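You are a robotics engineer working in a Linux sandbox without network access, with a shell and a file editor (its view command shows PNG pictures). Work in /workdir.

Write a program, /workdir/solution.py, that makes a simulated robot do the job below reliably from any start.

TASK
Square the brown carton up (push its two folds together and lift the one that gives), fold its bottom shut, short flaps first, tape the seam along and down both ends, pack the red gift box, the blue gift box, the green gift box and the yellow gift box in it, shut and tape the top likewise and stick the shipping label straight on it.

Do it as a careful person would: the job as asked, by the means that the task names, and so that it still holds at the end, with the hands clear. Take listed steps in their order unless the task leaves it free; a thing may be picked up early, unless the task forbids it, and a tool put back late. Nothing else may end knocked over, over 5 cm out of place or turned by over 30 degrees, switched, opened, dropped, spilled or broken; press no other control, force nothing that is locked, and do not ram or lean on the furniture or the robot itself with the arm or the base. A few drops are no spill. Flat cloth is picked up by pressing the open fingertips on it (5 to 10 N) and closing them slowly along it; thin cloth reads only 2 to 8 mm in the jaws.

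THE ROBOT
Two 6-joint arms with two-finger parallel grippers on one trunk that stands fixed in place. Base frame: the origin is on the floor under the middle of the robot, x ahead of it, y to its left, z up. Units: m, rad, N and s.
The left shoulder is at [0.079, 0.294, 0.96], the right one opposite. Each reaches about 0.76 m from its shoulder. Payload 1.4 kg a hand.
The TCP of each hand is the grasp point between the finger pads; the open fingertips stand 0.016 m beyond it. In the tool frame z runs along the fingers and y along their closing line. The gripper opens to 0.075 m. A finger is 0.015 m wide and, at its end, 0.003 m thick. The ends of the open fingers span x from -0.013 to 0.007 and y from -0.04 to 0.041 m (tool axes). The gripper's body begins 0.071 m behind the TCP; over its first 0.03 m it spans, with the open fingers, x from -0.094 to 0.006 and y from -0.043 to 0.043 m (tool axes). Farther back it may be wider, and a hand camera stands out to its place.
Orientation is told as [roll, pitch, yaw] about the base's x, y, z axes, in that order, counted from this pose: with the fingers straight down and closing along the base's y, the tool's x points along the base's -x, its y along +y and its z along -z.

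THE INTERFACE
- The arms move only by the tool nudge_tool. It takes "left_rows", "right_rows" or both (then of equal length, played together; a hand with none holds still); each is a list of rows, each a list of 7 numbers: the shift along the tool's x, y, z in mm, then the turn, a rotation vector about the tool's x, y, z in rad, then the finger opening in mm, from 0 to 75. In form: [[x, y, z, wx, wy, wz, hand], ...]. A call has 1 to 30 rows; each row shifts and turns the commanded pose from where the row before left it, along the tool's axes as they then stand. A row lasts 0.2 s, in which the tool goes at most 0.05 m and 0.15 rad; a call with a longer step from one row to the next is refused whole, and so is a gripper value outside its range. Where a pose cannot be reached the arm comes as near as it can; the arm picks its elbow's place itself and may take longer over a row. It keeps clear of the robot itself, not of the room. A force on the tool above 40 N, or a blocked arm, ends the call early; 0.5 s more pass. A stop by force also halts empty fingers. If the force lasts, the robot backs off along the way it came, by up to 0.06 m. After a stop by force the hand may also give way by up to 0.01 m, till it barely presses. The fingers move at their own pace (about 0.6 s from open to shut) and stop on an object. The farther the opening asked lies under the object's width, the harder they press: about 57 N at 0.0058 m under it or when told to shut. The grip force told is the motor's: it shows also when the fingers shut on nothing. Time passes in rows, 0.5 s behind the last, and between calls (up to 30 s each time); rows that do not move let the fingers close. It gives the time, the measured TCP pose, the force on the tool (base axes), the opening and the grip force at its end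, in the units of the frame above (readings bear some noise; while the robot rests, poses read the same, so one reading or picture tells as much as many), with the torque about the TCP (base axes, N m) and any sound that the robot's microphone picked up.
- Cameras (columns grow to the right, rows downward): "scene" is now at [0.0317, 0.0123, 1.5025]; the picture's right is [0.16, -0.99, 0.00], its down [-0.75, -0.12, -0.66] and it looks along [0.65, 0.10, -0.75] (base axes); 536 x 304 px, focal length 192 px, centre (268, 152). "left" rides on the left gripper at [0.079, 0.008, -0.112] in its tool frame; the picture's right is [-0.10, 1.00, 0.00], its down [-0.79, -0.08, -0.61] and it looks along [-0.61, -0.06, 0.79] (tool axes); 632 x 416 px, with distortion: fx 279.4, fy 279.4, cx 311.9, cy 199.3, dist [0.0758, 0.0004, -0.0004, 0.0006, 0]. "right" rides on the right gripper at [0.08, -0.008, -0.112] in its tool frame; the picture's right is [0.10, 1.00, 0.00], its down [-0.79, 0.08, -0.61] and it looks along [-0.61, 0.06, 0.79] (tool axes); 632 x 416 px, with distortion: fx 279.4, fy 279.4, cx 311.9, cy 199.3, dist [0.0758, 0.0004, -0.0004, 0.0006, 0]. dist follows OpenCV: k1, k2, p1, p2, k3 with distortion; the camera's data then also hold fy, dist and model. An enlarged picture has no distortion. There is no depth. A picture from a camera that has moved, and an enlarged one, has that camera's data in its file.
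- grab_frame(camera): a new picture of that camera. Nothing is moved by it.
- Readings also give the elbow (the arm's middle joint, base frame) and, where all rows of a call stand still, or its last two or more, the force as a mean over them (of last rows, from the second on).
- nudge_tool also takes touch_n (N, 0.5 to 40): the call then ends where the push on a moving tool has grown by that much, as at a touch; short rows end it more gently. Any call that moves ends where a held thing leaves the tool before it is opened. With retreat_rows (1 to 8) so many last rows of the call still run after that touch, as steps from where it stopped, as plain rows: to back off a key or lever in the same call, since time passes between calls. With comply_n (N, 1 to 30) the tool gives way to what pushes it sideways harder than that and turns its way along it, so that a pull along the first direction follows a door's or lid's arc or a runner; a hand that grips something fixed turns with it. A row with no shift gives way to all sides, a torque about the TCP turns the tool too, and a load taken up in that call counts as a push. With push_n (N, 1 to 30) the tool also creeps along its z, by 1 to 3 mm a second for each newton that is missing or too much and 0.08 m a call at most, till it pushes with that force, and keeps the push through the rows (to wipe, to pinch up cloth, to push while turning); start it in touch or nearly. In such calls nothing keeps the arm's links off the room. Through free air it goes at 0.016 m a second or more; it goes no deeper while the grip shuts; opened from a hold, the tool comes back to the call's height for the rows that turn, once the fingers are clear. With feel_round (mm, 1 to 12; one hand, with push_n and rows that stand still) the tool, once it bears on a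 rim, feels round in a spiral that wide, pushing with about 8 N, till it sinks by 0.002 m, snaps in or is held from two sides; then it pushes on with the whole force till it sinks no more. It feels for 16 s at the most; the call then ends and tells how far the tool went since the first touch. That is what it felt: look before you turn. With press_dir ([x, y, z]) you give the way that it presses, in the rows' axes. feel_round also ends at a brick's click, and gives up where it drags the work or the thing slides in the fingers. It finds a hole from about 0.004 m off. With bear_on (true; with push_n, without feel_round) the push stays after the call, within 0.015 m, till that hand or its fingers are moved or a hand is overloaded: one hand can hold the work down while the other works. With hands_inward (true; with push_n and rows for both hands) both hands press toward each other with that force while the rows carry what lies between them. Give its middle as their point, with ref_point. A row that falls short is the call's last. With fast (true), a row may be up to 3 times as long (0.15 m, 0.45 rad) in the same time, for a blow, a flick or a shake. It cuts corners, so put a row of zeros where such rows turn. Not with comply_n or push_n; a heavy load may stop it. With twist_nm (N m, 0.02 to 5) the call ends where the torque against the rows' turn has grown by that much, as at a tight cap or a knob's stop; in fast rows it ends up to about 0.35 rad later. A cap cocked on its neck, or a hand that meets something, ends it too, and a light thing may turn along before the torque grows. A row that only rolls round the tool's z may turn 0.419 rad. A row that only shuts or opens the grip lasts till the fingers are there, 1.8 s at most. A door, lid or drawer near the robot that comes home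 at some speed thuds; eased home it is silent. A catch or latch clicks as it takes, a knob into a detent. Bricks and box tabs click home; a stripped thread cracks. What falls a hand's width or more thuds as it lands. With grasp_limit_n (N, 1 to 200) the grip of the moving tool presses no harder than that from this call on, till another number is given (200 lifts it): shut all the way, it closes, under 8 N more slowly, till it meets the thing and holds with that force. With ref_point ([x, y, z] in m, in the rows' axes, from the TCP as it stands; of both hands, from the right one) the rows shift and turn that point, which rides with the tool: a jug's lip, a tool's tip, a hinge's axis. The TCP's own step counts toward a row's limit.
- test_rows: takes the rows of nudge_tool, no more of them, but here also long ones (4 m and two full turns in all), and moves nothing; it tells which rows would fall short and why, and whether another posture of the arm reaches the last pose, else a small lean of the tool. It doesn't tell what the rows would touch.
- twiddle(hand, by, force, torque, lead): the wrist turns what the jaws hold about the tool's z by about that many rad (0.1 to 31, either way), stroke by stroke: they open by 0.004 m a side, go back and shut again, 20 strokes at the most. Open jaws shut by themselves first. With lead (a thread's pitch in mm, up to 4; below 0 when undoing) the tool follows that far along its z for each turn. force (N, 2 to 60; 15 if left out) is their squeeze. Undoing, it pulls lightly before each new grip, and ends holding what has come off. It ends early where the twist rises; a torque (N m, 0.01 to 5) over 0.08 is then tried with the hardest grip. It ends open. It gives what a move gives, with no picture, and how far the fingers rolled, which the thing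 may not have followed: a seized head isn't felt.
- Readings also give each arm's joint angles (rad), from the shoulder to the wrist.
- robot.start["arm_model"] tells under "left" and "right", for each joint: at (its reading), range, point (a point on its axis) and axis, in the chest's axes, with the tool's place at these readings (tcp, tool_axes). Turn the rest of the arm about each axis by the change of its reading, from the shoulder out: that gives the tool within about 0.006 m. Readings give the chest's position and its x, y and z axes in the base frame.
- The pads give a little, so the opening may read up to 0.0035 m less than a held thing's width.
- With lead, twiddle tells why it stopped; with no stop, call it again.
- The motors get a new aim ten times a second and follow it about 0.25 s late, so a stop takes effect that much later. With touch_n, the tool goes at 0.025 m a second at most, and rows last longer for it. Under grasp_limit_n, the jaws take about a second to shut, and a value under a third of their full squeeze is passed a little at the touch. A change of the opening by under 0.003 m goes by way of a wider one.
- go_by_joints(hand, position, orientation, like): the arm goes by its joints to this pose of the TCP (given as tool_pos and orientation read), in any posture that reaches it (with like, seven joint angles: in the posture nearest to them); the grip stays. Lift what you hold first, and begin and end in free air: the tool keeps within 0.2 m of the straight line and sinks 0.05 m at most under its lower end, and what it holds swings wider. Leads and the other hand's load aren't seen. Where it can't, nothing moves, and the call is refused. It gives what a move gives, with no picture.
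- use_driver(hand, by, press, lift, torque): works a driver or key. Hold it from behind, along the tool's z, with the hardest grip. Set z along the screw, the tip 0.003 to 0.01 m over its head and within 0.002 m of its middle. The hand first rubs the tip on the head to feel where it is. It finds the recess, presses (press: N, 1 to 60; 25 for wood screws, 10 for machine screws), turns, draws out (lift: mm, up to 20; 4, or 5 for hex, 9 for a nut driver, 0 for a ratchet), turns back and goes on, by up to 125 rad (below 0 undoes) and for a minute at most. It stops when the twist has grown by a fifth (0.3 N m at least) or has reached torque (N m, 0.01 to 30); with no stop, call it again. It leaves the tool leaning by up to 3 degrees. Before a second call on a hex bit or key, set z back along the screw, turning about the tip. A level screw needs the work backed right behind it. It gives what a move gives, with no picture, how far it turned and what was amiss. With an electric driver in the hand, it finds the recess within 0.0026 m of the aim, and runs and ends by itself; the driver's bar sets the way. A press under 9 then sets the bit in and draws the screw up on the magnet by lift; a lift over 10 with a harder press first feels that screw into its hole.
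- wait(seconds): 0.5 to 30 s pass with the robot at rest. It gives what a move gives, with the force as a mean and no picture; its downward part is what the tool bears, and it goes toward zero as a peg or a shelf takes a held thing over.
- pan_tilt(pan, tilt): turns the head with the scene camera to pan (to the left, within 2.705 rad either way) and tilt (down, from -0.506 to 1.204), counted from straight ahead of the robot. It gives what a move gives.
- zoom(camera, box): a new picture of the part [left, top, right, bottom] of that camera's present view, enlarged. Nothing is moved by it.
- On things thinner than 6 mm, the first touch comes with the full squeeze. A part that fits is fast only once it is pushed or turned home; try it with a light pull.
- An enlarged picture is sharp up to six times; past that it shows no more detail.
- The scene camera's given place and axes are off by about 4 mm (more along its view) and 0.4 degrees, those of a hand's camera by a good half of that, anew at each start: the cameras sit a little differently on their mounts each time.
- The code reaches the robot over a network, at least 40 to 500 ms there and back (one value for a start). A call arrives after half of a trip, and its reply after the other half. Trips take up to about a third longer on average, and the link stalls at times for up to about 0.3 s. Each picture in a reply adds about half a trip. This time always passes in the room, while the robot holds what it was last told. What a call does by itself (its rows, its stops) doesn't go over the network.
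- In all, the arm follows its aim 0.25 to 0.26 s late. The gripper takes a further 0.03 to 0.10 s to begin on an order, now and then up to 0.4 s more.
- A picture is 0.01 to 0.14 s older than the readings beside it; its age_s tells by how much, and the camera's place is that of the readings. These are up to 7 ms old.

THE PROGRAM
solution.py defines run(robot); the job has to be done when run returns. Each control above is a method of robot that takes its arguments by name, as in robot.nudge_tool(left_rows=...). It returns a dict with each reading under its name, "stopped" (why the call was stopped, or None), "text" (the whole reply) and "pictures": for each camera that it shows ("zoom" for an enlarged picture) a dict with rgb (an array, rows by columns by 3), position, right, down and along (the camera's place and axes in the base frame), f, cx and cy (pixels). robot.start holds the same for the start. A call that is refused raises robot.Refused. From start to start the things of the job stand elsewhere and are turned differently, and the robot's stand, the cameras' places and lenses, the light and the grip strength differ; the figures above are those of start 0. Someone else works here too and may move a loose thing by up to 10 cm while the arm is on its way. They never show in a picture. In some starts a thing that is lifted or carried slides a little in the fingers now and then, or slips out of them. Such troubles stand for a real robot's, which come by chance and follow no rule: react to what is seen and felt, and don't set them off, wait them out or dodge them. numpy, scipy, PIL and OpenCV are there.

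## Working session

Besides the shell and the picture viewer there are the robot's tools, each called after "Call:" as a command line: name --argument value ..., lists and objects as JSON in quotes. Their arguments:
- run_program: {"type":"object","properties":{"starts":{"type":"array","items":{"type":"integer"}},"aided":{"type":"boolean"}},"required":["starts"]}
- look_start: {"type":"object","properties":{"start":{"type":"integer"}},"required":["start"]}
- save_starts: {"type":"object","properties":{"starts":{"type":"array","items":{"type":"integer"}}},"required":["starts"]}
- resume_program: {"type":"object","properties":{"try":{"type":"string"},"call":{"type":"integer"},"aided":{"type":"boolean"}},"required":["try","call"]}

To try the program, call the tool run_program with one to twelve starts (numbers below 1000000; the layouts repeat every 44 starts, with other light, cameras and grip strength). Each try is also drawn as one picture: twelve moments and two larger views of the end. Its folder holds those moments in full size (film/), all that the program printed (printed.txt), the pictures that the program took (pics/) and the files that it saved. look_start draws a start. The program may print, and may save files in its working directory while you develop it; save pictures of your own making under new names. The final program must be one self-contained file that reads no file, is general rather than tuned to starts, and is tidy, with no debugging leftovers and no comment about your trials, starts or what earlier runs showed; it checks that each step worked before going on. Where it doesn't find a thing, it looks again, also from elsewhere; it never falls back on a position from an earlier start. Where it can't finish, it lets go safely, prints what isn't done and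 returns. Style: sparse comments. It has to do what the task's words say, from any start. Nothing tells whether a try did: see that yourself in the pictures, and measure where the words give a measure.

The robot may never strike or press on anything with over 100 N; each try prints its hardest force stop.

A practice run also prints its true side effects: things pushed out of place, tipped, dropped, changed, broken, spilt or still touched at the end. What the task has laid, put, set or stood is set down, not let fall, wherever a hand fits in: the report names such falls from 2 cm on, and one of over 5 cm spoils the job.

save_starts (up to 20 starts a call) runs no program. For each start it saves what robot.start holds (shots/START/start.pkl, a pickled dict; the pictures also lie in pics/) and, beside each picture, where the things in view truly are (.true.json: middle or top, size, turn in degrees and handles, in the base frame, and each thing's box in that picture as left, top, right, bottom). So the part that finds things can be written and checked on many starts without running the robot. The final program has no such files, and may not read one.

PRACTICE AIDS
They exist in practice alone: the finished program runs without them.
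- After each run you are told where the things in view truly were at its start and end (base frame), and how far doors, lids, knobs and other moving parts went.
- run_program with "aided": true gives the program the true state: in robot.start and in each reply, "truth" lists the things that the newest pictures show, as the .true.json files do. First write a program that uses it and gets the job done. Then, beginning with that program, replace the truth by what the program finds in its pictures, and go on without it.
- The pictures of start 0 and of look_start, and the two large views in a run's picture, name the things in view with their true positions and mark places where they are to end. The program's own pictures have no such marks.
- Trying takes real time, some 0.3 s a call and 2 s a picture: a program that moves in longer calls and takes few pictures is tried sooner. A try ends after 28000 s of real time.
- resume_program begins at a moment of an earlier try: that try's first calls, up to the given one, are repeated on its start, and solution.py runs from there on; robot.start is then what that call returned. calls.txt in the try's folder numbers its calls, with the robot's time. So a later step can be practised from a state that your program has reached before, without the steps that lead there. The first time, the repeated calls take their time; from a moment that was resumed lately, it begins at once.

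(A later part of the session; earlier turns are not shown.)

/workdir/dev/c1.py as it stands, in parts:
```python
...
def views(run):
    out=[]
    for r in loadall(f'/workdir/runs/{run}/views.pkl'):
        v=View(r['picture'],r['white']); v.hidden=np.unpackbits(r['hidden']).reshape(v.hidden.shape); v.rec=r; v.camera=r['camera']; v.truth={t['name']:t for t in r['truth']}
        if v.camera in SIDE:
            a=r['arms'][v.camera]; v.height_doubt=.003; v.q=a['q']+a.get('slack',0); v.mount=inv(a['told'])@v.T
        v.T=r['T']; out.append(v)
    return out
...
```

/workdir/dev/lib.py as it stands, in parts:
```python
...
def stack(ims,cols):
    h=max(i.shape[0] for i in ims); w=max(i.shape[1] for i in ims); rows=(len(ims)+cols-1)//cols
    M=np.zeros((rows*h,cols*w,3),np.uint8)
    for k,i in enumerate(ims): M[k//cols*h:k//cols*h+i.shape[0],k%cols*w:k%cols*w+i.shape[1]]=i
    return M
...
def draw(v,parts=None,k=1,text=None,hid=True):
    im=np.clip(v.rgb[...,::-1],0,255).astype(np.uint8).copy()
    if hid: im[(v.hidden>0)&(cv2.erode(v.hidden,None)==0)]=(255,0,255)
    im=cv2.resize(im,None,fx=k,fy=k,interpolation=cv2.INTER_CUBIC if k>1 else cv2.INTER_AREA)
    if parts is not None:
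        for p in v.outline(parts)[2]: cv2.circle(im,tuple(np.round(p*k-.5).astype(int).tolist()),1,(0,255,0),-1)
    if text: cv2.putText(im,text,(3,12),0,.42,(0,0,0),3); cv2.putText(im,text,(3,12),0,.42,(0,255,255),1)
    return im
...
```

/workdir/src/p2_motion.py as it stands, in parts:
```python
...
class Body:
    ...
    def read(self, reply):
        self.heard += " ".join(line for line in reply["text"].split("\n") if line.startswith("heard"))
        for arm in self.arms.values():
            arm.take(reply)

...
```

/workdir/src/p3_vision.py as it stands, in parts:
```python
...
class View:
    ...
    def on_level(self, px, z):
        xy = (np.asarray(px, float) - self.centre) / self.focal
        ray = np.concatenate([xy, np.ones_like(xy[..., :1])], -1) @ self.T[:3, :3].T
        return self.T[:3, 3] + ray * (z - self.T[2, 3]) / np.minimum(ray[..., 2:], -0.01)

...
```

```bash
cd /workdir && cat src/p3_vision.py src/p5_job.py src/p9_job.py
```

```text
# ---------------------------------------------------------------- vision

TINTS = {"card": (29, 14, 0.2), "tape": (31, 11, 0.55), "red": (-4, 16, 0.3), "yellow": (53, 11, 0.3),
         "green": (138, 40, 0.22), "blue": (221, 20, 0.33)}


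def white_of(rgb):
    pixels = rgb[::4, ::4].reshape(-1, 3).astype(float)
    pixels = pixels[(pixels.min(1) > 0.68 * pixels.max(1)) & (pixels.max(1) < 250) & (pixels.mean(1) > 60)]
    return np.median(pixels / pixels.mean(1, keepdims=True), 0) if len(pixels) > 50 else np.ones(3)


def sample(image, px):
    return map_coordinates(image, [px[..., 1] - 0.5, px[..., 0] - 0.5], order=1, mode="nearest", output=float)


def fill(image, px, value=1):
    hull = cv2.convexHull(np.clip(px, -3000, 3000).astype(np.float32))
    cv2.fillConvexPoly(image, np.round((hull - 0.5) * 8).astype(np.int32), value, shift=3)


def patches(mask):
    found = cv2.findContours(mask, cv2.RETR_EXTERNAL, cv2.CHAIN_APPROX_NONE)[0]
    return [contour for contour in sorted(found, key=cv2.contourArea, reverse=True) if len(contour) > 11]


class View:
    """A picture without distortion or colour cast, with its camera and the pixels that the arms hide."""

    def __init__(self, picture, white):
        R = Rotation.from_matrix(np.column_stack([picture[k] for k in ("right", "down", "along")])).as_matrix()
        self.T = pose(picture["position"], R)
        self.focal, self.centre = vec(picture["f"], picture.get("fy", picture["f"])), vec(picture["cx"], picture["cy"])
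        self.rgb = (picture["rgb"] / white).astype(np.float32)
        self.hidden, self.height_doubt = self.blank(), 1e-5
        if "dist" in picture:
            K = np.array([[self.focal[0], 0, self.centre[0]], [0, self.focal[1], self.centre[1]], [0, 0, 1]])
            grid = cv2.initUndistortRectifyMap(K, vec(*picture["dist"]), None, K, self.rgb.shape[1::-1], cv2.CV_32FC1)
            self.rgb = cv2.remap(self.rgb, *grid, cv2.INTER_LINEAR, borderMode=cv2.BORDER_REPLICATE)
            self.hidden = cv2.remap(self.hidden, *grid, cv2.INTER_NEAREST, borderValue=1)
        self.rgb = cv2.GaussianBlur(self.rgb, (0, 0), 0.6)

    def blank(self):
        return np.zeros(self.rgb.shape[:2], np.uint8)

    def project(self, points):
        p = apply(inv(self.T), points)
        return p[..., :2] / np.maximum(p[..., 2:], 0.01) * self.focal + self.centre

    def on_level(self, px, z):
        xy = (np.asarray(px, float) - self.centre) / self.focal
        ray = np.concatenate([xy, np.ones_like(xy[..., :1])], -1) @ self.T[:3, :3].T
        return self.T[:3, 3] + ray * (z - self.T[2, 3]) / np.minimum(ray[..., 2:], -0.01)

    def shows(self, px):
        return (px > 8).all(-1) & (px < vec(*self.rgb.shape[1::-1]) - 8).all(-1) & (sample(self.hidden, px) == 0)

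    def hide(self, spheres):
        for p, radius, px in zip(apply(inv(self.T), spheres[:, :3]), spheres[:, 3], self.project(spheres[:, :3])):
            if p[2] > 0.04:
                cv2.circle(self.hidden, (int(px[0]), int(px[1])), int(self.focal[0] * (radius + 0.004) / p[2]), 1, -1)

    def tint(self, name):
        *manner, colour = name.split()
        hue, saturation, value = cv2.split(cv2.cvtColor(self.rgb, cv2.COLOR_RGB2HSV))
        if colour == "paper":
            mask = (saturation < 0.2) & (value > np.percentile(value, (50, 99.7)).mean())
        else:
            middle, spread, least = TINTS[colour]
            saturation *= 1 + 0.8 * ("faint" in manner)
            mask = (abs(wrap(hue - middle)) < spread) & (saturation > least) & (saturation * value > (22 if colour == "blue" else 12))
        if "lit" in manner and mask.any():
            mask &= value > 0.62 * np.median(value[mask])
        mask = mask.astype(np.uint8)
        if "whole" in manner:
            for contour in patches(cv2.dilate(mask, None, iterations=3)):
                cv2.fillConvexPoly(mask, cv2.convexHull(contour), 1)
            mask = cv2.erode(mask, None, iterations=3)
        return mask

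    def blobs(self, name, z, least=1):
        """The patches of a colour, largest first, each as its outline on the level z."""
        mask = cv2.morphologyEx(self.tint(name), cv2.MORPH_OPEN, cv2.getStructuringElement(cv2.MORPH_ELLIPSE, (least, least)))
        return [self.on_level(contour[:, 0] + 0.5, z) for contour in patches(mask)]

    def cover(self, parts):
        image = self.blank()
        for part in parts:
            fill(image, self.project(part))
        return image

    def outline(self, parts):
        """Visible points on the outline of convex parts, as weights of their corners, with outward normals."""
        corners = np.concatenate(parts)
        px, weights, normals, first = self.project(corners), [], [], 0
        for part in parts:
            ring = first + cv2.convexHull(px[first:first + len(part)].astype(np.float32), returnPoints=False)[:, 0]
            first += len(part)
            for i, j in zip(ring, np.roll(ring, -1)):
                n = min(int(norm(px[j] - px[i]) / 6 + 0.4), 60)
                for t in (np.arange(n) + 0.5) / max(n, 1):
                    weights.append(np.bincount([i, j], [1 - t, t], len(corners)))
                    normals.append(unit(px[j] - px[i])[::-1] * [1, -1])
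        weights, normals = np.reshape(weights, (-1, len(corners))), np.reshape(normals, (-1, 2))
        at = self.project(weights @ corners)
        cover = self.cover(parts)
        keep = self.shows(at) & (sample(cover, at + 2 * normals) + sample(cover, at + 6 * normals) < 0.5)
        return weights[keep], normals[keep], at[keep]

    def match(self, parts, mask, reach):
        """Pairs outline points with the nearest place where the colour ends."""
        weights, normals, at = self.outline(parts)
        steps = np.arange(-reach - 3, reach + 3.1, 0.25)
        lines = at[:, None] + normals[:, None] * steps[:, None]
        inside = sample(mask, lines)
        colour = np.stack([sample(self.rgb[..., k], lines) for k in range(3)], -1)
        change = norm(colour[:, 9:-15] - colour[:, 15:-9], axis=-1) * (inside[:, :-24] - inside[:, 24:] > 0.5)
        change *= self.shows(lines[:, 24:]) * (1 - 0.3 * (steps[12:-12] / (reach + 6)) ** 2)
        found = change.max(1) > 6
        return weights[found], normals[found], (at + normals * steps[12 + change.argmax(1), None])[found], len(at)


def fit(targets, shape, spread, reaches=(14, 7, 3)):
    """Fits x so that, for each (view, colour) of targets, the convex parts in shape(x) end where that colour does.

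    Gives x and the share of the outlines that agrees."""
    x, masks = np.zeros(len(spread)), [view.tint(name) for view, name in targets]

    def misses(x):
        return np.concatenate([np.sum((view.project(w @ np.concatenate(parts)) - to) * n, 1)
                               for (view, _), parts, (w, n, to, _) in zip(targets, shape(x), pairs)])

    def cost(x):
        off = misses(x) / scale
        return np.r_[np.sign(off) * np.sqrt(np.log1p(off * off)) * 0.4, x / spread]

    for reach in reaches:
        scale = reach / 3
        pairs = [view.match(parts, mask, reach) for (view, _), parts, mask in zip(targets, shape(x), masks)]
        x = least_squares(cost, x, x_scale=spread, max_nfev=12).x
    return x, np.sum(abs(misses(x)) < 2) / max(sum(p[3] for p in pairs), 20)


def fit_on_table(view, model, T, reaches=(14, 7, 3)):
    """Slides and turns a model, given as convex parts by colour, from the pose T onto its picture."""
    moved = lambda x: shifted(slid(T, x), x[3] * Z)
    x, share = fit([(view, name) for name in model], lambda x: placed(model, moved(x)), vec(0.03, 0.03, 15, view.height_doubt), reaches)
    return moved(x), share


def placed(model, T):
    return [[apply(T, part) for part in parts] for parts in model.values()]


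def rectangle(points, z):
    """Pose (x along the longer side) and size of the least rectangle round level points."""
    (x, y), (a, b), yaw = cv2.minAreaRect(points[:, :2].astype(np.float32))
    return level(x, y, z, wrap(yaw + 90 * (a < b), 180)), vec(max(a, b), min(a, b))


# ---------------------------------------------------------------- shapes

BOARD, FLAP = 0.0035, 0.0755
HALF = vec(0.11, 0.075)
HINGE = (0.042, 0.0455)
GIFT = vec(0.08, 0.056, 0.032)
GIFT_BLOCK = block(-GIFT / 2, GIFT / 2)
COLOURS = ("red", "blue", "green", "yellow")
LABEL = block((-0.057, -0.038, 0), (0.057, 0.038, 0))
LABEL_HEIGHT, PINCH = TABLE + 0.075, vec(-0.042, 0, 0)
FEEDER = block((-0.057, -0.06, -0.075), (0.085, 0.06, 0))
GUN_HEIGHT = TABLE + 0.029
ROLL, ROLLER, GRASP = vec(0.037, 0.0085, 0.024), vec(0.1415, -0.0505, 0), vec(-0.04, -0.018, 0)
ROLLER_RADIUS = 0.0125
HANDLE = block((-0.151, -0.0285, -0.0135), (-0.023, -0.0075, 0.0135))
GUN = {"red": [HANDLE], "card": [drum(*ROLL[:2], 0.054, -ROLL[2], ROLL[2])]}
TAPE_RUN = np.array([[x, y, z] for x, y in ((0.085, 0.005), (0.133, -0.059), (0.15, -0.045)) for z in (-ROLL[2], ROLL[2])])
GUN_WITH_TAPE = {**GUN, "tape": GUN["card"] + [drum(*ROLLER[:2], ROLLER_RADIUS, -ROLL[2], ROLL[2]), TAPE_RUN]}
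GUN_BLOCKS = np.array([HANDLE, block((-0.03, -0.046, -0.029), (0.091, 0.063, 0.029)), block((0.09, -0.063, -0.029), (0.155, -0.02, 0.029))])
FLAT_BLOCK = block((-0.122, -0.185, 0), (0.122, 0.185, 0.03))
OPEN, SPRUNG, SHUT = vec(0, 0, 0, 0), vec(89, 52, 89, 52), vec(90, 90, 90, 90)


def carton_parts(upper=OPEN, lower=OPEN, corner=90):
    """Four walls, four upper and four lower flaps, each in the order +x, +y, -x, -y. The seam runs along x."""
    slant = HALF[1] * vec(cos(corner), sin(corner), 0)
    walls, flaps = [], {1: [], -1: []}
    for k, (middle, along) in enumerate(((HALF[0] * X, slant), (slant, -X), (-HALF[0] * X, -slant), (-slant, X))):
        frame, half, hinge = pose(middle, axes(Z, along)) @ pose(-BOARD / 2 * Y), HALF[1 - k % 2], HINGE[k % 2]
        walls.append(apply(frame, block((-half, -BOARD / 2, -hinge), (half, BOARD / 2, hinge))))
        for end, angles in ((1, upper), (-1, lower)):
            flap = block((0.003 - half, -BOARD / 2, 0), (half - 0.003, BOARD / 2, end * FLAP))
            flaps[end].append(apply(frame @ pose(end * hinge * Z, rot(X, -end * angles[k])), flap))
    return np.array(walls + flaps[1] + flaps[-1])


def gun_rolled(angle):
    """The gun as it rests on the level 0 when it is rolled about its handle by this angle."""
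    shell = np.concatenate([HANDLE, *GUN_WITH_TAPE["tape"][:2]]) * [1, 1, 1.15]
    rests = [pose(-(shell @ R[2]).min() * Z, R) for R in (rot(Y, pitch) @ rot(X, angle) for pitch in range(-30, 11))]
    return min(rests, key=lambda T: apply(T, 0.015 * X)[2])


def lying(angle):
    """The pose of the carton, opened by this angle, in the frame of the flat one."""
    return pose([0, 0.072 - HALF[1] * cos(angle), BOARD + HALF[1] * sin(angle)], axes(-X, Y))


def sheet(half, y0, z0, y1, z1):
    return np.array([[x, y, z] for x in (-half, half) for y, z in ((y0, z0), (y1, z1))]) / 1000


# The upper faces of the flat carton, from the table under its middle; its slots lie toward +y.
FLAT = np.array([sheet(121.5, -182, 12.3, 32, 12.3), sheet(45.5, -185, 12.3, 35, 12.3), sheet(118, 32, 12.3, 182, 7),
                 sheet(42, 35, 12.3, 185, 7), sheet(121.5, 32, 3.5, 182, 3.5)])



# ---------------------------------------------------------------- the bench

PARK = both(lambda s: pose([0.33, 0.36 * SIDE[s], 1.17], rot(Y, -60) @ DOWN))
WORK_AREA = np.concatenate([grid((-0.122, 0.122), (-0.185, 0.185), 0.03), grid((-0.03, 0.06), (-0.27, -0.185), 0.03)])


class Bench(Body):
    """The robot with what it knows of the things on the table."""

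    def __init__(self, robot):
        super().__init__(robot)
        self.eyes = Eyes(robot, self)
        self.flat = self.box = self.gun = self.home = self.label = self.place = self.picked_at = None
        self.gun_out = self.label_out = False
        self.gifts, self.leaflet = {}, []
        self.upper, self.lower, self.opening, self.skew = OPEN, OPEN, 0, 0

    def carton(self):
        return [apply(self.flat, FLAT_BLOCK)] if self.box is None else list(apply(self.box, carton_parts(self.upper, self.lower)))

    def fittings(self):
        return [*apply(self.gun, GUN_BLOCKS), apply(self.label, FEEDER), *self.leaflet]

    def things(self, but=None):
        return self.fittings() + [apply(T, GIFT_BLOCK) for colour, T in self.gifts.items() if colour != but]

    def park(self, *sides):
        away = {s: PARK[s] for s in sides or [s for s, arm in self.arms.items() if not arm.push.any()] if apart(self.arms[s].goal, PARK[s])[0] > 0.03}
        if away:
            self.hop(TABLE + (0.15 if self.box is None else 0.3), **away)

    def find(self, name, finder, colour, z, size, last=None):
        """Looks where a thing was, then at each patch of its colour, then again with the head turned."""
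        found = None if last is None else finder(self.eyes.zoom(last[:3, 3], size))
        for pan in (0, 0.45, -0.45):
            if found is None:
                self.park()
                self.eyes.face(pan)
                spots = [p for p in (blob.mean(0) for blob in self.eyes.scene.blobs(colour, z)) if near_robot(p)]
                found = next((T for p in spots[:6] if (T := finder(self.eyes.zoom(p, size))) is not None), None)
                if pan:
                    self.eyes.face()
        if found is None:
            raise Trouble(f"the {name} is not to be seen")
        return found

    def find_flat(self):
        self.flat = self.find("carton", flat_in, "card", TABLE, 0.23, self.flat)
        return self.flat

    def find_gun(self):
        self.gun = self.find("tape gun", lambda view: gun_in(view, self.gun_out), "red", GUN_HEIGHT, 0.21, self.gun)
        if self.home is None or not self.gun_out and apart(self.gun, self.home)[0] > 0.035:
            self.home = self.gun

    def find_label(self):
        self.label = self.find("label", label_in, "paper", LABEL_HEIGHT, 0.1, self.label)

    def find_gift(self, colour):
        finder = lambda view: gift_in(view, colour, where=lambda T: room(T[None, :3, 3], apply(self.gun, GUN_BLOCKS)) > 0.01)
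        self.gifts[colour] = self.find(colour + " gift box", finder, "whole " + colour, TABLE + 0.016, 0.07, self.gifts.get(colour))
        return self.gifts[colour]

    def update_gifts(self):
        """One that is hidden keeps its place until its own turn comes."""
        self.park()
        for colour in self.gifts:
            with contextlib.suppress(Trouble):
                self.find_gift(colour)

    def find_tube(self):
        self.park()
        self.flat, self.opening = self.find("carton", lambda view: tube_in(view, self.flat), "card", TABLE + 0.06, 0.27, shifted(self.flat, 0.06 * Z))
        self.box = self.flat @ lying(self.opening) if self.opening > 12 else None

    def find_box(self, *other_ways, hands_free=True):
        finder = lambda view: carton_in(view, [self.box, *other_ways], self.upper, self.lower)
        found = finder(self.eyes.zoom(self.carton(), 0.03)) or finder(self.eyes.zoom(self.carton(), 0.13))
        if found is None and hands_free:
            found = self.find("carton", finder, "card", self.box[2, 3], 0.27)
        if found is not None:
            self.box, self.upper = found[0], np.where(self.upper < 60, found[1], self.upper)
        return found is not None

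    def confirm_box(self):
        """A last look, with the hands already near."""
        found = carton_in(self.eyes.zoom(self.carton(), 0.1), [self.box], self.upper, self.lower)
        if found is not None and not within(found[0], self.box, 0.016, 8):
            raise Trouble("the carton is no longer where it was")

    def survey(self):
        self.find_flat()
        self.flat = self.eyes.calibrate_head(self.eyes.zoom(apply(self.flat, FLAT)), self.flat)
        for arm, other in ((self.left, self.right), (self.right, self.left)):
            if not any(self.calibrate(arm, other) for _ in range(3)):
                raise Trouble(f"the {arm.side} hand's camera does not agree with the head's")
        self.find_gun()
        self.find_label()
        for colour in COLOURS:
            self.find_gift(colour)
        self.leaflet = leaflet_in(self.eyes.scene, self.things() + self.carton())
        self.front, self.wall = table_edges_in(self.eyes.scene, np.array([T[:3, 3] for T in self.gifts.values()]))
        self.choose_place()

    def calibrate(self, arm, other):
        flat, views = self.flat, []
        for T in viewpoints(arm, flat[:3, 3], arm_balls(other.side, other.at, 75)):
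            self.swing(**{arm.side: T}, rest=2)
            views.append(self.eyes.look(arm.side))
        self.park(arm.side)
        return apart(flat, self.find_flat())[0] < 0.004 and self.eyes.calibrate_arm(arm, views, flat)

    def choose_place(self):
        """Where the carton is opened. The gun counts for little here, as it can be laid aside."""
        def cost(T):
            lack = lambda blocks, wanted: 10 * max(0, wanted - room(apply(T, WORK_AREA), blocks))
            return (1.5 * abs(T[0, 3] - 0.42) + abs(T[1, 3] + 0.07) + min(0.095, lack(apply(self.gun, GUN_BLOCKS), 0.025))
                    + max(lack([apply(self.label, FEEDER)], 0.025), lack(self.leaflet, 0.05)))

        self.place = min((level(x, y, TABLE, 0) for x in np.arange(0.37, 0.44, 0.01) for y in np.arange(-0.09, 0.1, 0.01)), key=cost)


# ---------------------------------------------------------------- the job

class Job(Labeller):
    def steps(self):
        def closing(end, bend):
            return [(f"fold the {end}'s short flaps", lambda: self.crease_short_flaps(bend)),
                    (f"turn the {end}'s seam toward the robot", self.turn_along),
                    (f"fold the {end}'s long flaps", self.fold_long_flaps),
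                    (f"tape the {end}", self.tape_seam),
                    (f"lay the tape gun down after the {end}", self.rest_gun)]

        return [("find the things", self.survey), ("make room", self.make_room), ("square the carton", self.square),
                ("stand it bottom up", self.turn_bottom_up), *closing("bottom", 148),
                ("turn the carton over", self.turn_over), ("turn it across", self.turn_across),
                *((f"pack the {colour} gift box", lambda colour=colour: self.pack(colour)) for colour in COLOURS),
                *closing("top", 130), ("lay the label on", self.lay_label), ("press the label down", self.press_label),
                ("put the tape gun back", self.put_gun_back)]

    def make_room(self):
        self.rest_gun()
        self.clear_gifts()

    def withdraw(self):
        """Sets down what the hands hold, other than the label, and takes them out of the way."""
        if self.holds_gun():
            self.lift_gun_off()
            self.rest_gun()
        free = [s for s, busy in zip(SIDE, (self.holds_gift(), self.label_out)) if not busy]
        for s in free:
            arm = self.arms[s]
            arm.bear()
            arm.goal = arm.at
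            self.move(**{s: arm.goal}, jaw=np.clip(arm.width + 15, 15, 75), rest=2, grasp_limit_n=200)
        low = [s for s in free if self.arms[s].goal[2, 3] < TABLE + 0.28]
        if low:
            self.move(**{s: self.arms[s].eased(shifted(self.arms[s].goal @ pose(-0.03 * Z), 0.03 * Z)) for s in low}, speed=0.05)
        if free:
            self.park(*free)
        if self.holds_gift():
            self.hop(self.travel_height(), left=raised(self.picked_at, CARRY), speed=0.12)
            self.left.bear()
            self.put(self.picked_at)
        self.park(*SIDE)

    def attempt(self, name, step, tries=4):
        for again in range(tries):
            try:
                if again:
                    self.withdraw()
                    if self.box is not None:
                        self.find_box()
                step()
                return True
            except Exception as trouble:
                print(f"Could not {name}: {trouble}.")
        return False


def run(robot):
    job = Job(robot)
    steps = job.steps()
    while steps and job.attempt(*steps[0]):
        steps.pop(0)
    if steps:
        job.attempt("let go", job.withdraw, 1)
        print("Not done:", "; ".join(name for name, _ in steps))
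    else:
        print("The carton is packed, taped and labelled.")
```

```bash
cd /workdir && cat src/p6_gifts.py; cat dev/debug.py dev/x7.py dev/x12.py dev/mk.sh dev/st.py; cat dev/c26.py
```

```text
# ---------------------------------------------------------------- gift boxes

def hold_of(pitch, along=0.0, roll=0.0, flip=0):
    return pose(R=rot(Z, flip)) @ tip([along, 0, 0.003], rot(X, roll) @ rot(Y, pitch) @ DOWN)


def propped(T):
    return T[2, 3] > TABLE + 0.026


# Pitch and place of the hold, and the berth along and across the carton, that leave room for the hand and its camera.
BERTHS = {"red": ((-20, -0.012), 0.063, 1), "blue": ((-20, -0.012), 0.063, -1),
          "green": ((5, 0.02), -0.032, 1), "yellow": ((5, 0.02), -0.032, -1)}
HOLDS = sorted(itertools.product(range(-40, 41, 10), (0, -0.018, 0.018), (0, -8, 8, -15, 15), (0, 180)),
               key=lambda h: abs(h[0] + 8) + 1500 * abs(h[1]) + 4 * abs(h[2]))
FINGER_ROOM = grid((-0.045, 0.045), (-0.06, 0.06), count=6)
CARRY = TABLE + 0.085


class Packer(Bench):
    def fits_hand(self, hand, colour, jaw=75, overhang=0.0):
        if self.left.margin(hand, shifted(hand, 0.05 * Z + 0.01 * unit(hand[:3, 3] - SHOULDER["left"]))) < 0.05:
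            return False
        spheres = arm_balls("left", hand, jaw)
        return (min(spheres[:, 2] - spheres[:, 3]) > TABLE + 0.002 and max(spheres[:, 1] + spheres[:, 3]) < self.wall + overhang
                and room(spheres, self.things(colour) + self.carton()[1:]) > 0.002)

    def packing_hold(self, colour, T):
        holds = ((*BERTHS[colour][0], roll, flip) for roll in (0, -6, 6) for flip in (0, 180))
        return next((hold for hold in holds if self.fits_hand(T @ hold_of(*hold), colour)), None)

    def ready(self, colour, T):
        return not propped(T) and apply(T, GIFT_BLOCK)[:, 1].min() > self.place[1, 3] + 0.28 and self.packing_hold(colour, T) is not None

    def free_spots(self, colour):
        """Places at the left of the table where a gift box may wait, the outermost first."""
        xs = np.arange(max(0.28, self.front + 0.06), 0.55, 0.015)
        ys = np.arange(min(0.52, self.wall - 0.075), self.place[1, 3] + 0.31, -0.015)
        others = self.things(colour) + self.carton()
        fingers = [apply(T, FINGER_ROOM) for c, T in self.gifts.items() if c != colour]
        spots = sorted(itertools.product(xs, ys, (0, -30, -60, -90)), key=lambda s: -abs(s[0] - xs.mean()) - 0.7 * s[1] - s[2] / 2000)
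        for x, y, yaw in spots:
            T = level(x, y, TABLE + GIFT[2] / 2, yaw)
            if (room(apply(T, FINGER_ROOM), others) > 0.008 and all(room(f, [apply(T, GIFT_BLOCK)]) > 0.004 for f in fingers)
                    and all(self.ready(colour, slid(T, d)) for d in ((0.008, 0.008, 0), (0, -0.008, 0)))):
                yield T

    def shifting_hold(self, colour, T, spot=None):
        return next((hold for overhang in (0, 0.025) for hold in HOLDS if self.fits_hand(T @ hold_of(*hold), colour, 75, overhang)
                     and (spot is None or self.fits_hand(spot @ hold_of(*hold[:2]), colour))), None)

    def travel_height(self):
        return TABLE + 0.12 if self.box is None else np.max(self.carton(), (0, 1))[2] + 0.075

    def pick(self, colour, choose):
        """Takes a gift box up with the hold that choose gives for it. Gives that hold, or None."""
        T, arm = self.gifts[colour], self.left
        if (hold := choose(T)) is None:
            return None
        self.hop(self.travel_height(), left=arm.eased(shifted(T @ hold_of(*hold), 0.07 * Z), 0.03), jaw=75, rest=2, grasp_limit_n=200)
        seen = gift_near(self.eyes.look("left"), colour, T)
        seen = self.find_gift(colour) if seen is None else seen
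        seen = self.gifts[colour] = min(seen, seen @ pose(R=rot(Z, 180)), key=lambda way: apart(way, T)[1])
        hand = seen @ hold_of(*hold)
        if not within(seen, T, 0.018, 8) or apart(arm.goal, hand)[0] > 0.1:
            return None
        self.move(left=shifted(hand, 0.03 * Z), speed=0.08, exact=True)
        self.settle("left")
        self.move(left=hand, speed=0.04, exact=True)
        self.picked_at = hand
        if arm.miss[2] < 0.006:
            self.grip("left", 0, grasp_limit_n=35)
        if not self.holds_gift():
            self.grip("left", 75, grasp_limit_n=200)
        self.move(left=arm.eased(raised(hand, CARRY), 0.03), speed=0.08)
        return hold if self.holds_gift() else None

    def holds_gift(self):
        return self.left.jaw < 48 < self.left.width < 62

    def put(self, hand, tolerance=np.inf):
        self.move(left=hand, speed=0.04)
        if self.left.miss[2] > tolerance:
            raise Trouble("something lies where the gift box was to go")
        self.move(left=shifted(hand, -0.002 * Z), speed=0.02, push={"left": -2 * Z}, rest=2)
        self.move(left=raised(hand, self.left.at[2, 3]), exact=True)
        self.open_slowly("left", (50, 54, 58, 62, 68, 75))
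        self.move(left=shifted(hand, 0.04 * Z), speed=0.06, grasp_limit_n=200)

    def shift(self, colour):
        """Sets a gift box on a free spot. Tells whether there was a way to try."""
        for spot in itertools.islice(self.free_spots(colour), 0, 24, 4):
            if apart(spot, self.gifts[colour])[0] < 0.025 and self.ready(colour, self.gifts[colour]):
                break
            if self.shifting_hold(colour, self.gifts[colour], spot):
                hold = self.pick(colour, lambda T: self.shifting_hold(colour, T, spot))
                if hold:
                    hand = spot @ hold_of(*hold[:2])
                    self.hop(self.travel_height(), left=raised(hand, CARRY), speed=0.12)
                    if self.holds_gift():
                        self.put(hand, 0.015)
                        self.gifts[colour] = spot
                return True
        return False

    def pull(self, colour):
        """Draws a gift box nearer with the fingers hooked over its far edge, or as near to that as they reach. Tells whether there was a way to try."""
        T, others = self.gifts[colour], self.things(colour) + self.carton()
        x, y, _ = T[:3, 3] - SHOULDER["left"]
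        if np.hypot(x, y) < 0.48 or self.shifting_hold(colour, T):
            return False
        heading = deg(np.arctan2(y, x))
        twist = wrap(heading - yaw_of(T), 180)
        away = vec(cos(heading), sin(heading), 0)
        edge = max(apply(T, GIFT / 2 * [(1, 0, 1), (-1, 0, 1), (0, 1, 1), (0, -1, 1)]), key=lambda p: unit((p - T[:3, 3])[:2]) @ away[:2])
        hooks = (pose(edge - short * (away + Z / 4), rot(Z, heading) @ rot(Y, -lean)) @ tip([0.005 if spin else 0.01, 0, -0.016], rot(Z, spin) @ DOWN)
                 for short in (0, 0.007, 0.015, 0.025, 0.04, 0.055) for lean in range(30, 71, 5) for spin in (0, -90, 90))
        hook = next((H for H in hooks if self.fits_hand(H, colour, 0, 0.02) and self.left.margin(H @ pose(0.008 * Z)) > 0.03), None)
        for length, aside in itertools.product((0.14, 0.1, 0.07, 0.04), np.sign(twist) * vec(15, 0, 35, -20) if hook is not None else ()):
            way = [-s * length * vec(cos(heading + aside), sin(heading + aside), 0) for s in np.linspace(0.25, 1, 4)]
            if self.left.margin(shifted(hook, way[-1])) > 0.03 and all(
                    room(apply(T, FINGER_ROOM * [0.9, 0.5, 1]) + d, others) > 0.008 and self.fits_hand(shifted(hook, d), colour, 0, 0.02) for d in way):
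                self.hop(self.travel_height(), left=shifted(hook, 0.03 * Z), jaw=0, exact=True)
                self.move(left=hook, speed=0.03, exact=True)
                self.move(left=[shifted(hook, d) for d in way], speed=0.04, push={"left": -Z})
                self.gifts[colour] = shifted(T, way[-1])
                self.park("left")
                return True
        return False

    def clear_gifts(self):
        for _ in range(16):
            self.update_gifts()
            order = sorted(self.gifts, key=lambda c: (not propped(self.gifts[c]), -self.gifts[c][1, 3]))
            waiting = [c for c in order if not self.ready(c, self.gifts[c])]
            in_the_way = (c for c in order if c not in waiting and any(
                apart(self.gifts[c], self.gifts[w])[0] < 0.14 or self.shifting_hold(w, self.gifts[w]) for w in waiting))
            if not (any(map(self.shift, waiting)) or any(map(self.pull, waiting)) or any(map(self.shift, in_the_way))):
                return

    def floor(self):
        return level(*self.box[:2, 3], TABLE + 2 * BOARD + GIFT[2] / 2, wrap(yaw_of(self.box) + 90, 180) - 90)

    def stow(self, colour, hold):
        """Sets the held gift box down in its berth. Tells whether it was held that far and stayed there."""
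        _, along, wall = BERTHS[colour]
        hand = lambda share, up: self.floor() @ pose([along, share * wall * 0.04, up], rot(X, share * wall * 12)) @ hold_of(*hold[:2])
        over, between = (self.left.eased(hand(0, up), 0.05) for up in (0.19, 0.12))
        self.left.bear(1.5)
        self.hop(self.travel_height(), left=over, speed=0.15, exact=True)
        self.confirm_box()
        if self.holds_gift():
            self.move(left=[between, hand(0.3, 0.08)], speed=0.06)
        for share in (1, 1.12, 1.24) if self.holds_gift() else ():
            self.move(left=hand(share, 0.048), speed=0.04, exact=True)
            self.move(left=hand(share, 0.008), speed=0.03, exact=True)
            if self.left.miss[2] < 0.009:
                break
        self.left.bear()
        if set_down := self.holds_gift():
            self.open_slowly("left", (50, 54, 58, 62))
            self.move(left=self.left.goal @ pose(-0.03 * Z), speed=0.04)
            self.move(left=[hand(0.3, 0.065), between], jaw=40)
            if self.holds_gift():
                raise Trouble(f"the {colour} gift box stays in the fingers")
        self.hop(self.travel_height(), left=over, jaw=75, grasp_limit_n=200)
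        return set_down

    def fell_inside(self, colour):
        """Whether a gift box that has slipped out of the fingers is in the carton. The table is searched first."""
        self.park()
        with contextlib.suppress(Trouble):
            return bool(np.all(abs(apply(inv(self.box), self.find_gift(colour)[:3, 3])[:2]) < HALF))
        self.hop(self.travel_height(), left=self.left.eased(self.floor() @ tip([0, 0, 0.19], DOWN)), jaw=75, rest=2)
        view = self.eyes.look("left")
        inside = view.cover([apply(self.box, block((-0.105, -0.07, -0.02), (0.105, 0.07, 0.02)))])
        return np.sum(view.tint("whole faint " + colour) & inside) > 300

    def pack(self, colour):
        for _ in range(6):
            self.update_gifts()
            self.find_box()
            if not self.packing_hold(colour, self.gifts[colour]) or any(map(propped, self.gifts.values())):
                self.clear_gifts()
            hold = self.pick(colour, lambda T: self.packing_hold(colour, T))
            if hold and (self.stow(colour, hold) or self.fell_inside(colour)):
                del self.gifts[colour]
                return
        raise Trouble(f"the {colour} gift box does not go into the carton")


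# ================================================================ development only
import pickle, os, inspect, copy, time as _time
np.set_printoptions(precision=4, suppress=True, linewidth=170)
def note(*a):
    with open('notes.txt', 'a') as f: print(*a, file=f)
def dump(name, o):
    with open(name, 'ab') as f: pickle.dump(o, f)
def fm(v, k=1000): return '(' + ' '.join(f'{x * k:.0f}' for x in v) + ')'
def caller():
    skip = {'hop', 'open_slowly', 'rub', 'carry', 'lift', 'send', 'move', 'swing', 'settle', 'grip', 'caller', 'call', '_send', '_view', 'look', 'zoom', 'view', '<lambda>', '<dictcomp>', 'both'}
    f = inspect.currentframe()
    while f.f_code.co_name in skip: f = f.f_back
    return f'{f.f_code.co_name}:{f.f_lineno}'
def true_box(truth):
    T = {t['name'].replace('brown carton', '').strip(): t for t in truth}
    W = dict(left=vec(-.1118, 0, 0), right=vec(.1118, 0, 0), front=vec(0, .0767, 0), back=vec(0, -.0767, 0))
    P, Q = [], []
    for n, w in W.items():
        k = '' if n == 'front' else n + ' wall'
        if k in T: P.append(w); Q.append(T[k]['centre'])
        for e, s in (('top', 1), ('bottom', -1)):
            if f'{n} {e} flap' in T: P.append(w + s * Z * (.042 if w[0] else .0455)); Q.append(T[f'{n} {e} flap']['pivot'])
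    if len(P) < 3: return None
    P, Q = np.array(P), np.array(Q)
    if np.linalg.svd(P - P.mean(0))[1][1] < .01: return None
    R = Rotation.align_vectors(Q - Q.mean(0), P - P.mean(0))[0].as_matrix()
    return pose(Q.mean(0) - R @ P.mean(0), R)
def brief(truth):
    B = true_box(truth); T = {t['name'].replace('brown carton ', ''): t for t in truth}
    o = '' if B is None else f'B{fm(B[:3, 3])} y{wrap(yaw_of(B) - 30, 180) + 30 if abs(B[2, 0]) < .7 else wrap(deg(np.arctan2(B[1, 2], B[0, 2])), 180):.0f} t{deg(np.arccos(np.clip(B[2, 2], -1, 1))):.0f}'
    w = [T[k]['now'] for k in ('left wall', 'right wall') if k in T]
    if w: o += f' w{w[0]:.0f}'
    for e in ('bottom', 'top'):
        a = [T.get(f'{n} {e} flap') for n in ('left', 'right', 'front', 'back')]
        if any(t and abs(t['now']) > 2 for t in a): o += f' {e[0]}[' + ' '.join(f"{t['now']:.0f}" if t else '-' for t in a) + ']'
    return o
class Spy:
    def __init__(s, robot):
        s._r = robot; s.start = robot.start; s.Refused = robot.Refused; s.last = robot.start; s.calls = 0; s.time = robot.start.get('time', 0)
    def __getattr__(s, n):
        def call(**k):
            r = getattr(s._r, n)(**k); s.calls += 1; s.last = r; s.time = r.get('time', s.time)
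            for l in r['text'].split('\n') if n in ('nudge_tool', 'wait') else ():
                if l and not l.startswith(('time', 'left_', 'right_', 'chest', 'head', 'left joints allow', 'right joints allow', 'stops so far', 'heard')): note('   >', l[:200])
            return r
        return call
    truth = property(lambda s: {t['name']: t for t in s.last.get('truth', [])})
SPY = None
def spy(robot):
    global SPY
    SPY = Spy(robot); return SPY
class _P(pickle.Pickler):
    def persistent_id(s, o):
        if o is SPY: return 'SPY'
        if isinstance(o, type) and globals().get(o.__name__) is o and o.__name__ != 'Rotation': return o.__name__
class _U(pickle.Unpickler):
    def persistent_load(s, n): return globals()[n]
def save_state(job, k):
    r = SPY.wait(seconds=0.5)
    with open(f"state_{r['time']:.2f}_{r['left_tool_pos'][0]:.3f}.pkl", 'wb') as f: _P(f).dump((k, SPY.calls, job))
def load_state(start):
    import glob
    f = sorted(glob.glob(f"/workdir/runs/*/state_*.pkl"), key=lambda f: (round(abs(float(f[:-4].split('_')[-2]) - start['time']) + 50 * abs(float(f[:-4].split('_')[-1]) - start['left_tool_pos'][0]), 2), -os.path.getmtime(f)))[0]
    k, SPY.calls, job = _U(open(f, 'rb')).load(); note('resumed', f, start['time'])
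    return k, job
def run(robot, upto=99):
    robot = spy(robot)
    first, job = load_state(robot.start) if robot.start['time'] > 1 else (0, Job(robot))
    first = FIRST or first
    for k, (name, step) in list(enumerate(job.steps()))[first:UPTO]:
        if k > first: save_state(job, k)
        note(f'== {k} {name} @{SPY.calls} {SPY.time:.0f}s')
        def noted():
            try: step()
            except Exception as e:
                import traceback
                note('FAILED', name, repr(e), ' '.join(f'{f.name}:{f.lineno}' for f in traceback.extract_tb(e.__traceback__)[1:])); job.eyes.zoom(vec(.43, 0, .8), .25); raise
        if not job.attempt(name, noted, TRIES): job.attempt("let go", job.withdraw, 1); print('GAVE UP at', k); return
    if UPTO > first: save_state(job, min(UPTO, len(job.steps())))
    note(f'== end @{SPY.calls} {SPY.time:.0f}s'); after(job)
TRIES = 3
UPTO, FIRST = 99, 0
def after(job): pass
def _patch():
    send, view = Body.send, Eyes.view
    def _send(self, rows, **o):
        ok = send(self, rows, **o); out = []
        for s in rows:
            a = self.arms[s]
            out.append(f"{s[0]}{fm(a.end)} e{fm(a.end - apply(a.goal, a.push_at))} F{fm(a.force, 1)} w{a.width:.0f}")
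        t = SPY.last.get('truth', []); c = caller()
        if self.right.weight > 3 and 'right' in rows and ('roller' in c or c.startswith(('inch', 'press_t'))):
            G = inv(self.seam()) @ self.right.at @ inv(self.hold); g, s = true_gun(t), true_seam(t)
            out = [f"{fm(apply(G, ROLLER))} p{deg(np.arctan2(-G[2, 0], -G[0, 0])):.0f} d{fm(self.drag, 10)} T" + (fm(apply(inv(s) @ g, ROLLER)) if g is not None and s is not None else '')]
        if c.startswith('stow') and (B := true_box(t)) is not None:
            F = level(*B[:2, 3], .763, wrap(yaw_of(B) + 90, 180) - 90)
            out += [k['name'][0] + fm(apply(inv(F), k['centre'])) + f"t{k['tilt']}" for k in t if k['name'].endswith('gift box') and not k['name'].startswith('goal') and norm((k['centre'] - B[:3, 3])[:2]) < .13]
        h = [l[7:] for l in SPY.last['text'].split('\n') if l.startswith('heard')]
        note(f' #{SPY.calls} {c}', ' '.join(out), brief(t), *h)
        dump('moves.pkl', dict(call=SPY.calls, time=SPY.time, by=caller(), arms={s: dict(a.__dict__) for s, a in self.arms.items()}, truth=SPY.last.get('truth', []), rows=rows))
        return ok
    def _view(self, picture, camera):
        v = view(self, picture, camera)
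        dump('views.pkl', dict(call=SPY.calls, by=caller(), camera=camera, picture=picture, white=self.white[camera], T=v.T, hidden=np.packbits(v.hidden), arms={s: dict(a.__dict__) for s, a in self.body.arms.items()}, truth=SPY.last.get('truth', [])))
        return v
    Body.send, Eyes.view = _send, _view
_patch()
def after(job): job.eyes.look('left')
_fb=Bench.find_box
def fb(s,*a,**k):
    ok=_fb(s,*a,**k); T=true_box(SPY.last.get('truth',[]))
    note('   box',ok,fm(s.box[:3,3]),f'{yaw_of(s.box):.0f} ',fm(s.upper,1) if ok else '','|',brief(SPY.last.get('truth',[]))); return ok
Bench.find_box=fb
_f=Bench.find
def ff(s,name,*a,**k):
    T=_f(s,name,*a,**k)
    if isinstance(T,np.ndarray): note('   found',name,fm(T[:3,3]),f'{yaw_of(T):.0f}')
    return T
Bench.find=ff
def true_gun(truth):
    g={t['name']:t for t in truth}.get('red tape gun')
    if g:
        c=np.array(g['centre']); z=vec(sin(g['yaw'])*sin(g['tilt']),-cos(g['yaw'])*sin(g['tilt']),cos(g['tilt']))
        d=c-g['handles'][0]; up=deg(np.arcsin(d[2]/norm(d)))-10.8*sin(g['tilt']); x=vec(cos(g['yaw'])*cos(up),sin(g['yaw'])*cos(up),sin(up))
        side=unit(np.cross(x,Z)); k=np.clip(cos(g['tilt'])/cos(up),-1,1)
        return pose(c,axes(side*np.sqrt(1-k*k)+np.cross(side,x)*k,x))
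def true_seam(truth):
    B=true_box(truth)
    return None if B is None else level(*B[:2,3],B[2,3]+.04725,wrap(yaw_of(B)-30,180)+210)
_sg=Taper.see_gun
def sg(s):
    _sg(s); s.eyes.look('right'); note('   hold',fm(apply(s.hold,FINGERTIP)),f'{deg(np.arctan2(s.hold[0,2],-s.hold[2,2])):.0f}')
Taper.see_gun=sg
_pl=Labeller.press_label
def pl(job):
    try: _pl(job)
    finally:
        job.eyes.look(); l=SPY.truth.get('shipping label'); S=true_seam(SPY.last.get('truth',[]))
        if l and S is not None: note('  ## label',fm(apply(inv(S),l['centre'])),'yaw',round(wrap(l['yaw']+90-yaw_of(S),180)),l['tilt'],l['foot_top_z'])
Labeller.press_label=pl
_ft=Bench.find_tube
def ft(s): _ft(s); note('   tube',fm(s.flat[:3,3]),f'{yaw_of(s.flat):.0f} open {s.opening:.0f} |',brief(SPY.last.get('truth',[])))
Bench.find_tube=ft
_take = Arm.take
def _take2(s, r): _take(s, r); s.force = np.array(r[s.side + "_wrist_force"])
Arm.take = _take2
def after(job): pass
UPTO=2
def after(job):
    n=int(abs(job.flat[0,3])*1e6)%3
    def pics(k):
        job.eyes.face(); g=SPY.truth.get('red tape gun')
        if g is None: job.eyes.face(-.45); g=SPY.truth.get('red tape gun')
        if g is None: note('  ## gone',k); return None
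        job.eyes.zoom(vec(*g['centre']),.21); note('  ## drop',k,fm(g['centre']),g['yaw'],g['tilt'],fm(g['handles'][0])); job.eyes.face(); return g
    for k in ((2,3,4,5),(2.5,3.5,4.5),(3,4,2.75,5))[n]:
        job.box=None; job.take_gun()
        job.box=level(*job.place[:2,3]+[-.02,.05],TABLE+(.122,.047)[int(k*2)%2],18); job.felt=SAG*Z
        way=job.gun_way()+[job.gun_at(-0.15, 0.04, 55)]; job.box=None
        i=int(k); way=way[:i]+([blend(way[i-1],way[i],k-i)] if k>i else [])
        job.swing(right=way,speed=.15); note('  ## from',fm((job.right.at@inv(job.hold))[:3,3]))
        job.grip('right',45); job.right.bear(); job.park()
        g=pics(k)
        if g is None or g['tilt']>10 or abs(g['yaw'])>50: break
        job.gun=level(*g['centre'],g['yaw']); job.rest_gun()
    note(f'== 22 odd @{SPY.calls+1}'); save_state(job,22)
#!/bin/bash
# mk.sh extra files...: builds solution.py
cd /workdir; cat src/p*.py dev/debug.py "$@" > solution.py
exec(open('/workdir/dev/c1.py').read())
import glob
class _U(pickle.Unpickler):
    def persistent_load(s,n): return globals().get(n)
def state(run,step):
    for f in glob.glob(f'/workdir/runs/{run}/state_*.pkl'):
        k,c,j=_U(open(f,'rb')).load()
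        if k==step: return j
exec(open('/workdir/dev/st.py').read())
_b=best
def best(f,l):
    global F
    F=[(round(deg(np.arctan2(T[2,1],T[2,2]))),round(float(s),2)) for T,s in f]
    return _b(f,l)
ims=[];S=[]
for d in sorted(glob.glob('runs/'+sys.argv[1])):
    for v in views(d[5:]):
        g=v.truth.get('red tape gun')
        if v.camera=='scene' and 300<v.focal[0]<1000 and v.rec['by'].startswith(('find:','<gen','pics')) and v.on_level([268,152],.77)[1]<-.17:
            T=gun_in(v,True)
            if T is not None and g and g['tilt']<10 and T[2,2]>.9 and norm(T[:2,3]-g['centre'][:2])<.02: S.append(max(s for a,s in F)); continue
            if d.endswith('65_start35') and len(ims)>2: continue
            print(d,v.rec['call'],g and (g['centre'],g['yaw'],g['tilt']),T is not None and (T[:3,3],round(yaw_of(T))),F)
            ims.append(draw(v,None if T is None else [apply(T,p) for p in (HANDLE,GUN['card'][0])],.6))
print(len(S),sorted(S)[:12])
if ims: cv2.imwrite(sys.argv[2],stack(ims[:15],5))
```

```bash
cd /workdir && cat dev/c1.py | head -50; tail -30 runs/065_start35/notes.txt | cut -c1-170; cat > dev/c27.py <<'E'
exec(open('/workdir/dev/st.py').read())
ims=[]
for v in views('065_start35'):
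    if v.rec['call']>222 and v.camera=='scene' and v.focal[0]>300 and v.on_level([268,152],.77)[1]<-.17 and len(ims)<2:
        ims.append(draw(v,None,1.4)); print(v.rec['call'], v.focal)
cv2.imwrite('/tmp/a.png',stack(ims,2))
E
rm -f /tmp/a.png; python3 dev/c27.py
```

```text
exec(open('/workdir/dev/lib.py').read())
def views(run):
    out=[]
    for r in loadall(f'/workdir/runs/{run}/views.pkl'):
        v=View(r['picture'],r['white']); v.hidden=np.unpackbits(r['hidden']).reshape(v.hidden.shape); v.rec=r; v.camera=r['camera']; v.truth={t['name']:t for t in r['truth']}
        if v.camera in SIDE:
            a=r['arms'][v.camera]; v.height_doubt=.003; v.q=a['q']+a.get('slack',0); v.mount=inv(a['told'])@v.T
        v.T=r['T']; out.append(v)
    return out
def true_flat(t): return level(*t['centre'][:2],TABLE,t['yaw']+90)@pose([0,-.075,0])
def err(T,t,per=360,dy=0):
    if T is None: return 'None'
    if t is None: return '?'
    if isinstance(t,dict): t=level(*t['centre'],t['yaw']+dy)
    d=(T-t)[:2,3]*1000; return f'({d[0]:.0f} {d[1]:.0f} {wrap(yaw_of(T)-yaw_of(t),per):.1f})'
   box True (381 -5 861) 12  (90 90 90 90) | B(379 -3 861) y12 t180 w90 b[90 90 89 90]
FAILED tape the bottom Trouble('the tape gun is not to be seen') tape_seam:1805 take_gun:1580 find_gun:968 ff:2094 find:960
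 #290 withdraw:1941 l(381 -12 925) e(9 -9 12) F(-0 -0 5) w75 B(379 -4 861) y12 t180 w90 b[89 89 79 79]
 #291 withdraw:1941 r(343 -364 1162) e(-1 -3 -0) F(1 1 2) w15 B(379 -4 861) y12 t180 w90 b[89 89 79 79]
 #292 withdraw:1944 l(356 11 960) e(3 1 -3) F(1 0 -1) w75 B(377 -2 861) y11 t180 w90 b[87 87 52 53]
 #293 park:946 l(343 360 1163) e(-2 0 -2) F(-0 -0 -2) w75 B(377 -2 861) y11 t180 b[- 87 52 53]
   box True (379 -3 861) 11  (90 90 90 90) | B(377 -2 861) y11 t180 b[- 87 52 53]
   box True (379 -3 861) 11  (89 52 89 53) | B(377 -2 861) y11 t180 b[- 87 52 53]
 #297 fold_long_flaps:1518 l(323 110 1002) e(-3 4 -5) F(-1 0 3) w0 r(478 -103 1000) e(-4 -1 -7) F(-4 1 -0) w0 B(377 -2 861) y11 t180 w90 b[87 87 52 53]
 #298 fold_long_flap:1469 r(454 11 967) e(-5 -0 -2) F(1 1 1) w0 B(377 -2 861) y11 t180 w90 b[87 87 52 53]
 #299 fold_long_flap:1470 r(455 7 936) e(-5 -3 -16) F(1 1 4) w0 B(376 -11 862) y10 t179 w90 b[88 88 52 67]
 #300 fold_long_flap:1472 r(456 21 905) e(-1 -5 -6) F(-1 -1 7) w0 B(376 -4 862) y9 t180 w92 b[95 90 52 90] t[0 -0 3 -]
 #301 crease_long_flap:1482 r(462 5 975) e(1 1 0) F(-1 0 -1) w0 B(377 -5 861) y9 t180 w91 b[88 88 51 53]
 #302 fold_long_flaps:1520 r(441 -28 969) e(1 1 2) F(1 -1 -2) w0 B(377 -5 861) y9 t180 w91 b[88 88 51 53]
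 #303 fold_long_flaps:1521 r(435 -29 911) e(-4 -4 -1) F(-0 -1 9) w0 B(377 -6 861) y9 t180 w91 b[90 90 51 90]
   box True (379 -7 861) 9  (90 52 90 90) | B(377 -6 861) y9 t180 w91 b[90 90 51 90]
 #305 fold_long_flap:1469 l(346 -6 970) e(-3 2 -1) F(-3 2 -1) w0 B(377 -6 861) y9 t180 w91 b[90 90 51 90]
 #306 fold_long_flap:1470 l(349 -6 947) e(-1 2 -7) F(1 -1 4) w0 B(376 -3 861) y9 t180 w91 b[90 90 58 90] t[0 -0 4 -]
 #307 fold_long_flap:1472 l(351 -20 909) e(-1 4 -1) F(-0 3 7) w0 B(377 -5 861) y9 t180 w91 b[90 90 88 90] t[0 -0 2 -]
 #308 crease_long_flap:1482 l(350 -4 972) e(2 -2 -3) F(-0 0 -2) w0 B(377 -5 861) y9 t180 w91 b[90 90 52 90] t[0 -0 2 -]
 #309 hold_shut:1501 l(374 -9 984) e(-0 -2 -3) F(-1 2 -2) w75 B(377 -5 861) y9 t180 w91 b[90 90 52 90] t[0 -0 2 -]
 #310 hold_shut:1502 l(371 -5 914) e(-3 3 -3) F(0 0 10) w75 B(378 -6 861) y8 t180 w91 b[90 90 89 90]
 #311 fold_long_flaps:1526 r(414 -184 966) e(7 -2 -1) F(-3 1 -1) w0 B(378 -6 861) y8 t180 w91 b[90 90 89 90]
 #312 park:946 r(344 -358 1164) e(-1 2 -1) F(1 1 2) w0 B(378 -6 861) y8 t180 w91 b[90 90 89 90]
   box True (381 -8 861) 8  (90 90 90 90) | B(378 -6 861) y8 t180 w91 b[90 90 89 90]
FAILED tape the bottom Trouble('the tape gun is not to be seen') tape_seam:1805 take_gun:1580 find_gun:968 ff:2094 find:960
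 #334 withdraw:1941 l(380 -13 924) e(9 -8 10) F(-1 0 6) w75 B(378 -6 861) y9 t180 w91 b[- 89 79 80]
 #335 withdraw:1941 r(343 -359 1164) e(-0 -0 0) F(0 -1 1) w15 B(378 -6 861) y9 t180 w91 b[- 89 79 80]
 #336 withdraw:1944 l(358 9 961) e(4 2 -2) F(1 -0 -2) w75 B(377 -5 861) y9 t180 w91 b[- 88 52 53]
 #337 park:946 l(345 360 1164) e(-0 0 -0) F(-0 -2 -3) w75 B(377 -5 861) y9 t180 b[- 88 52 53]
225 [779.8 779.8]
228 [648.9 648.9]
```

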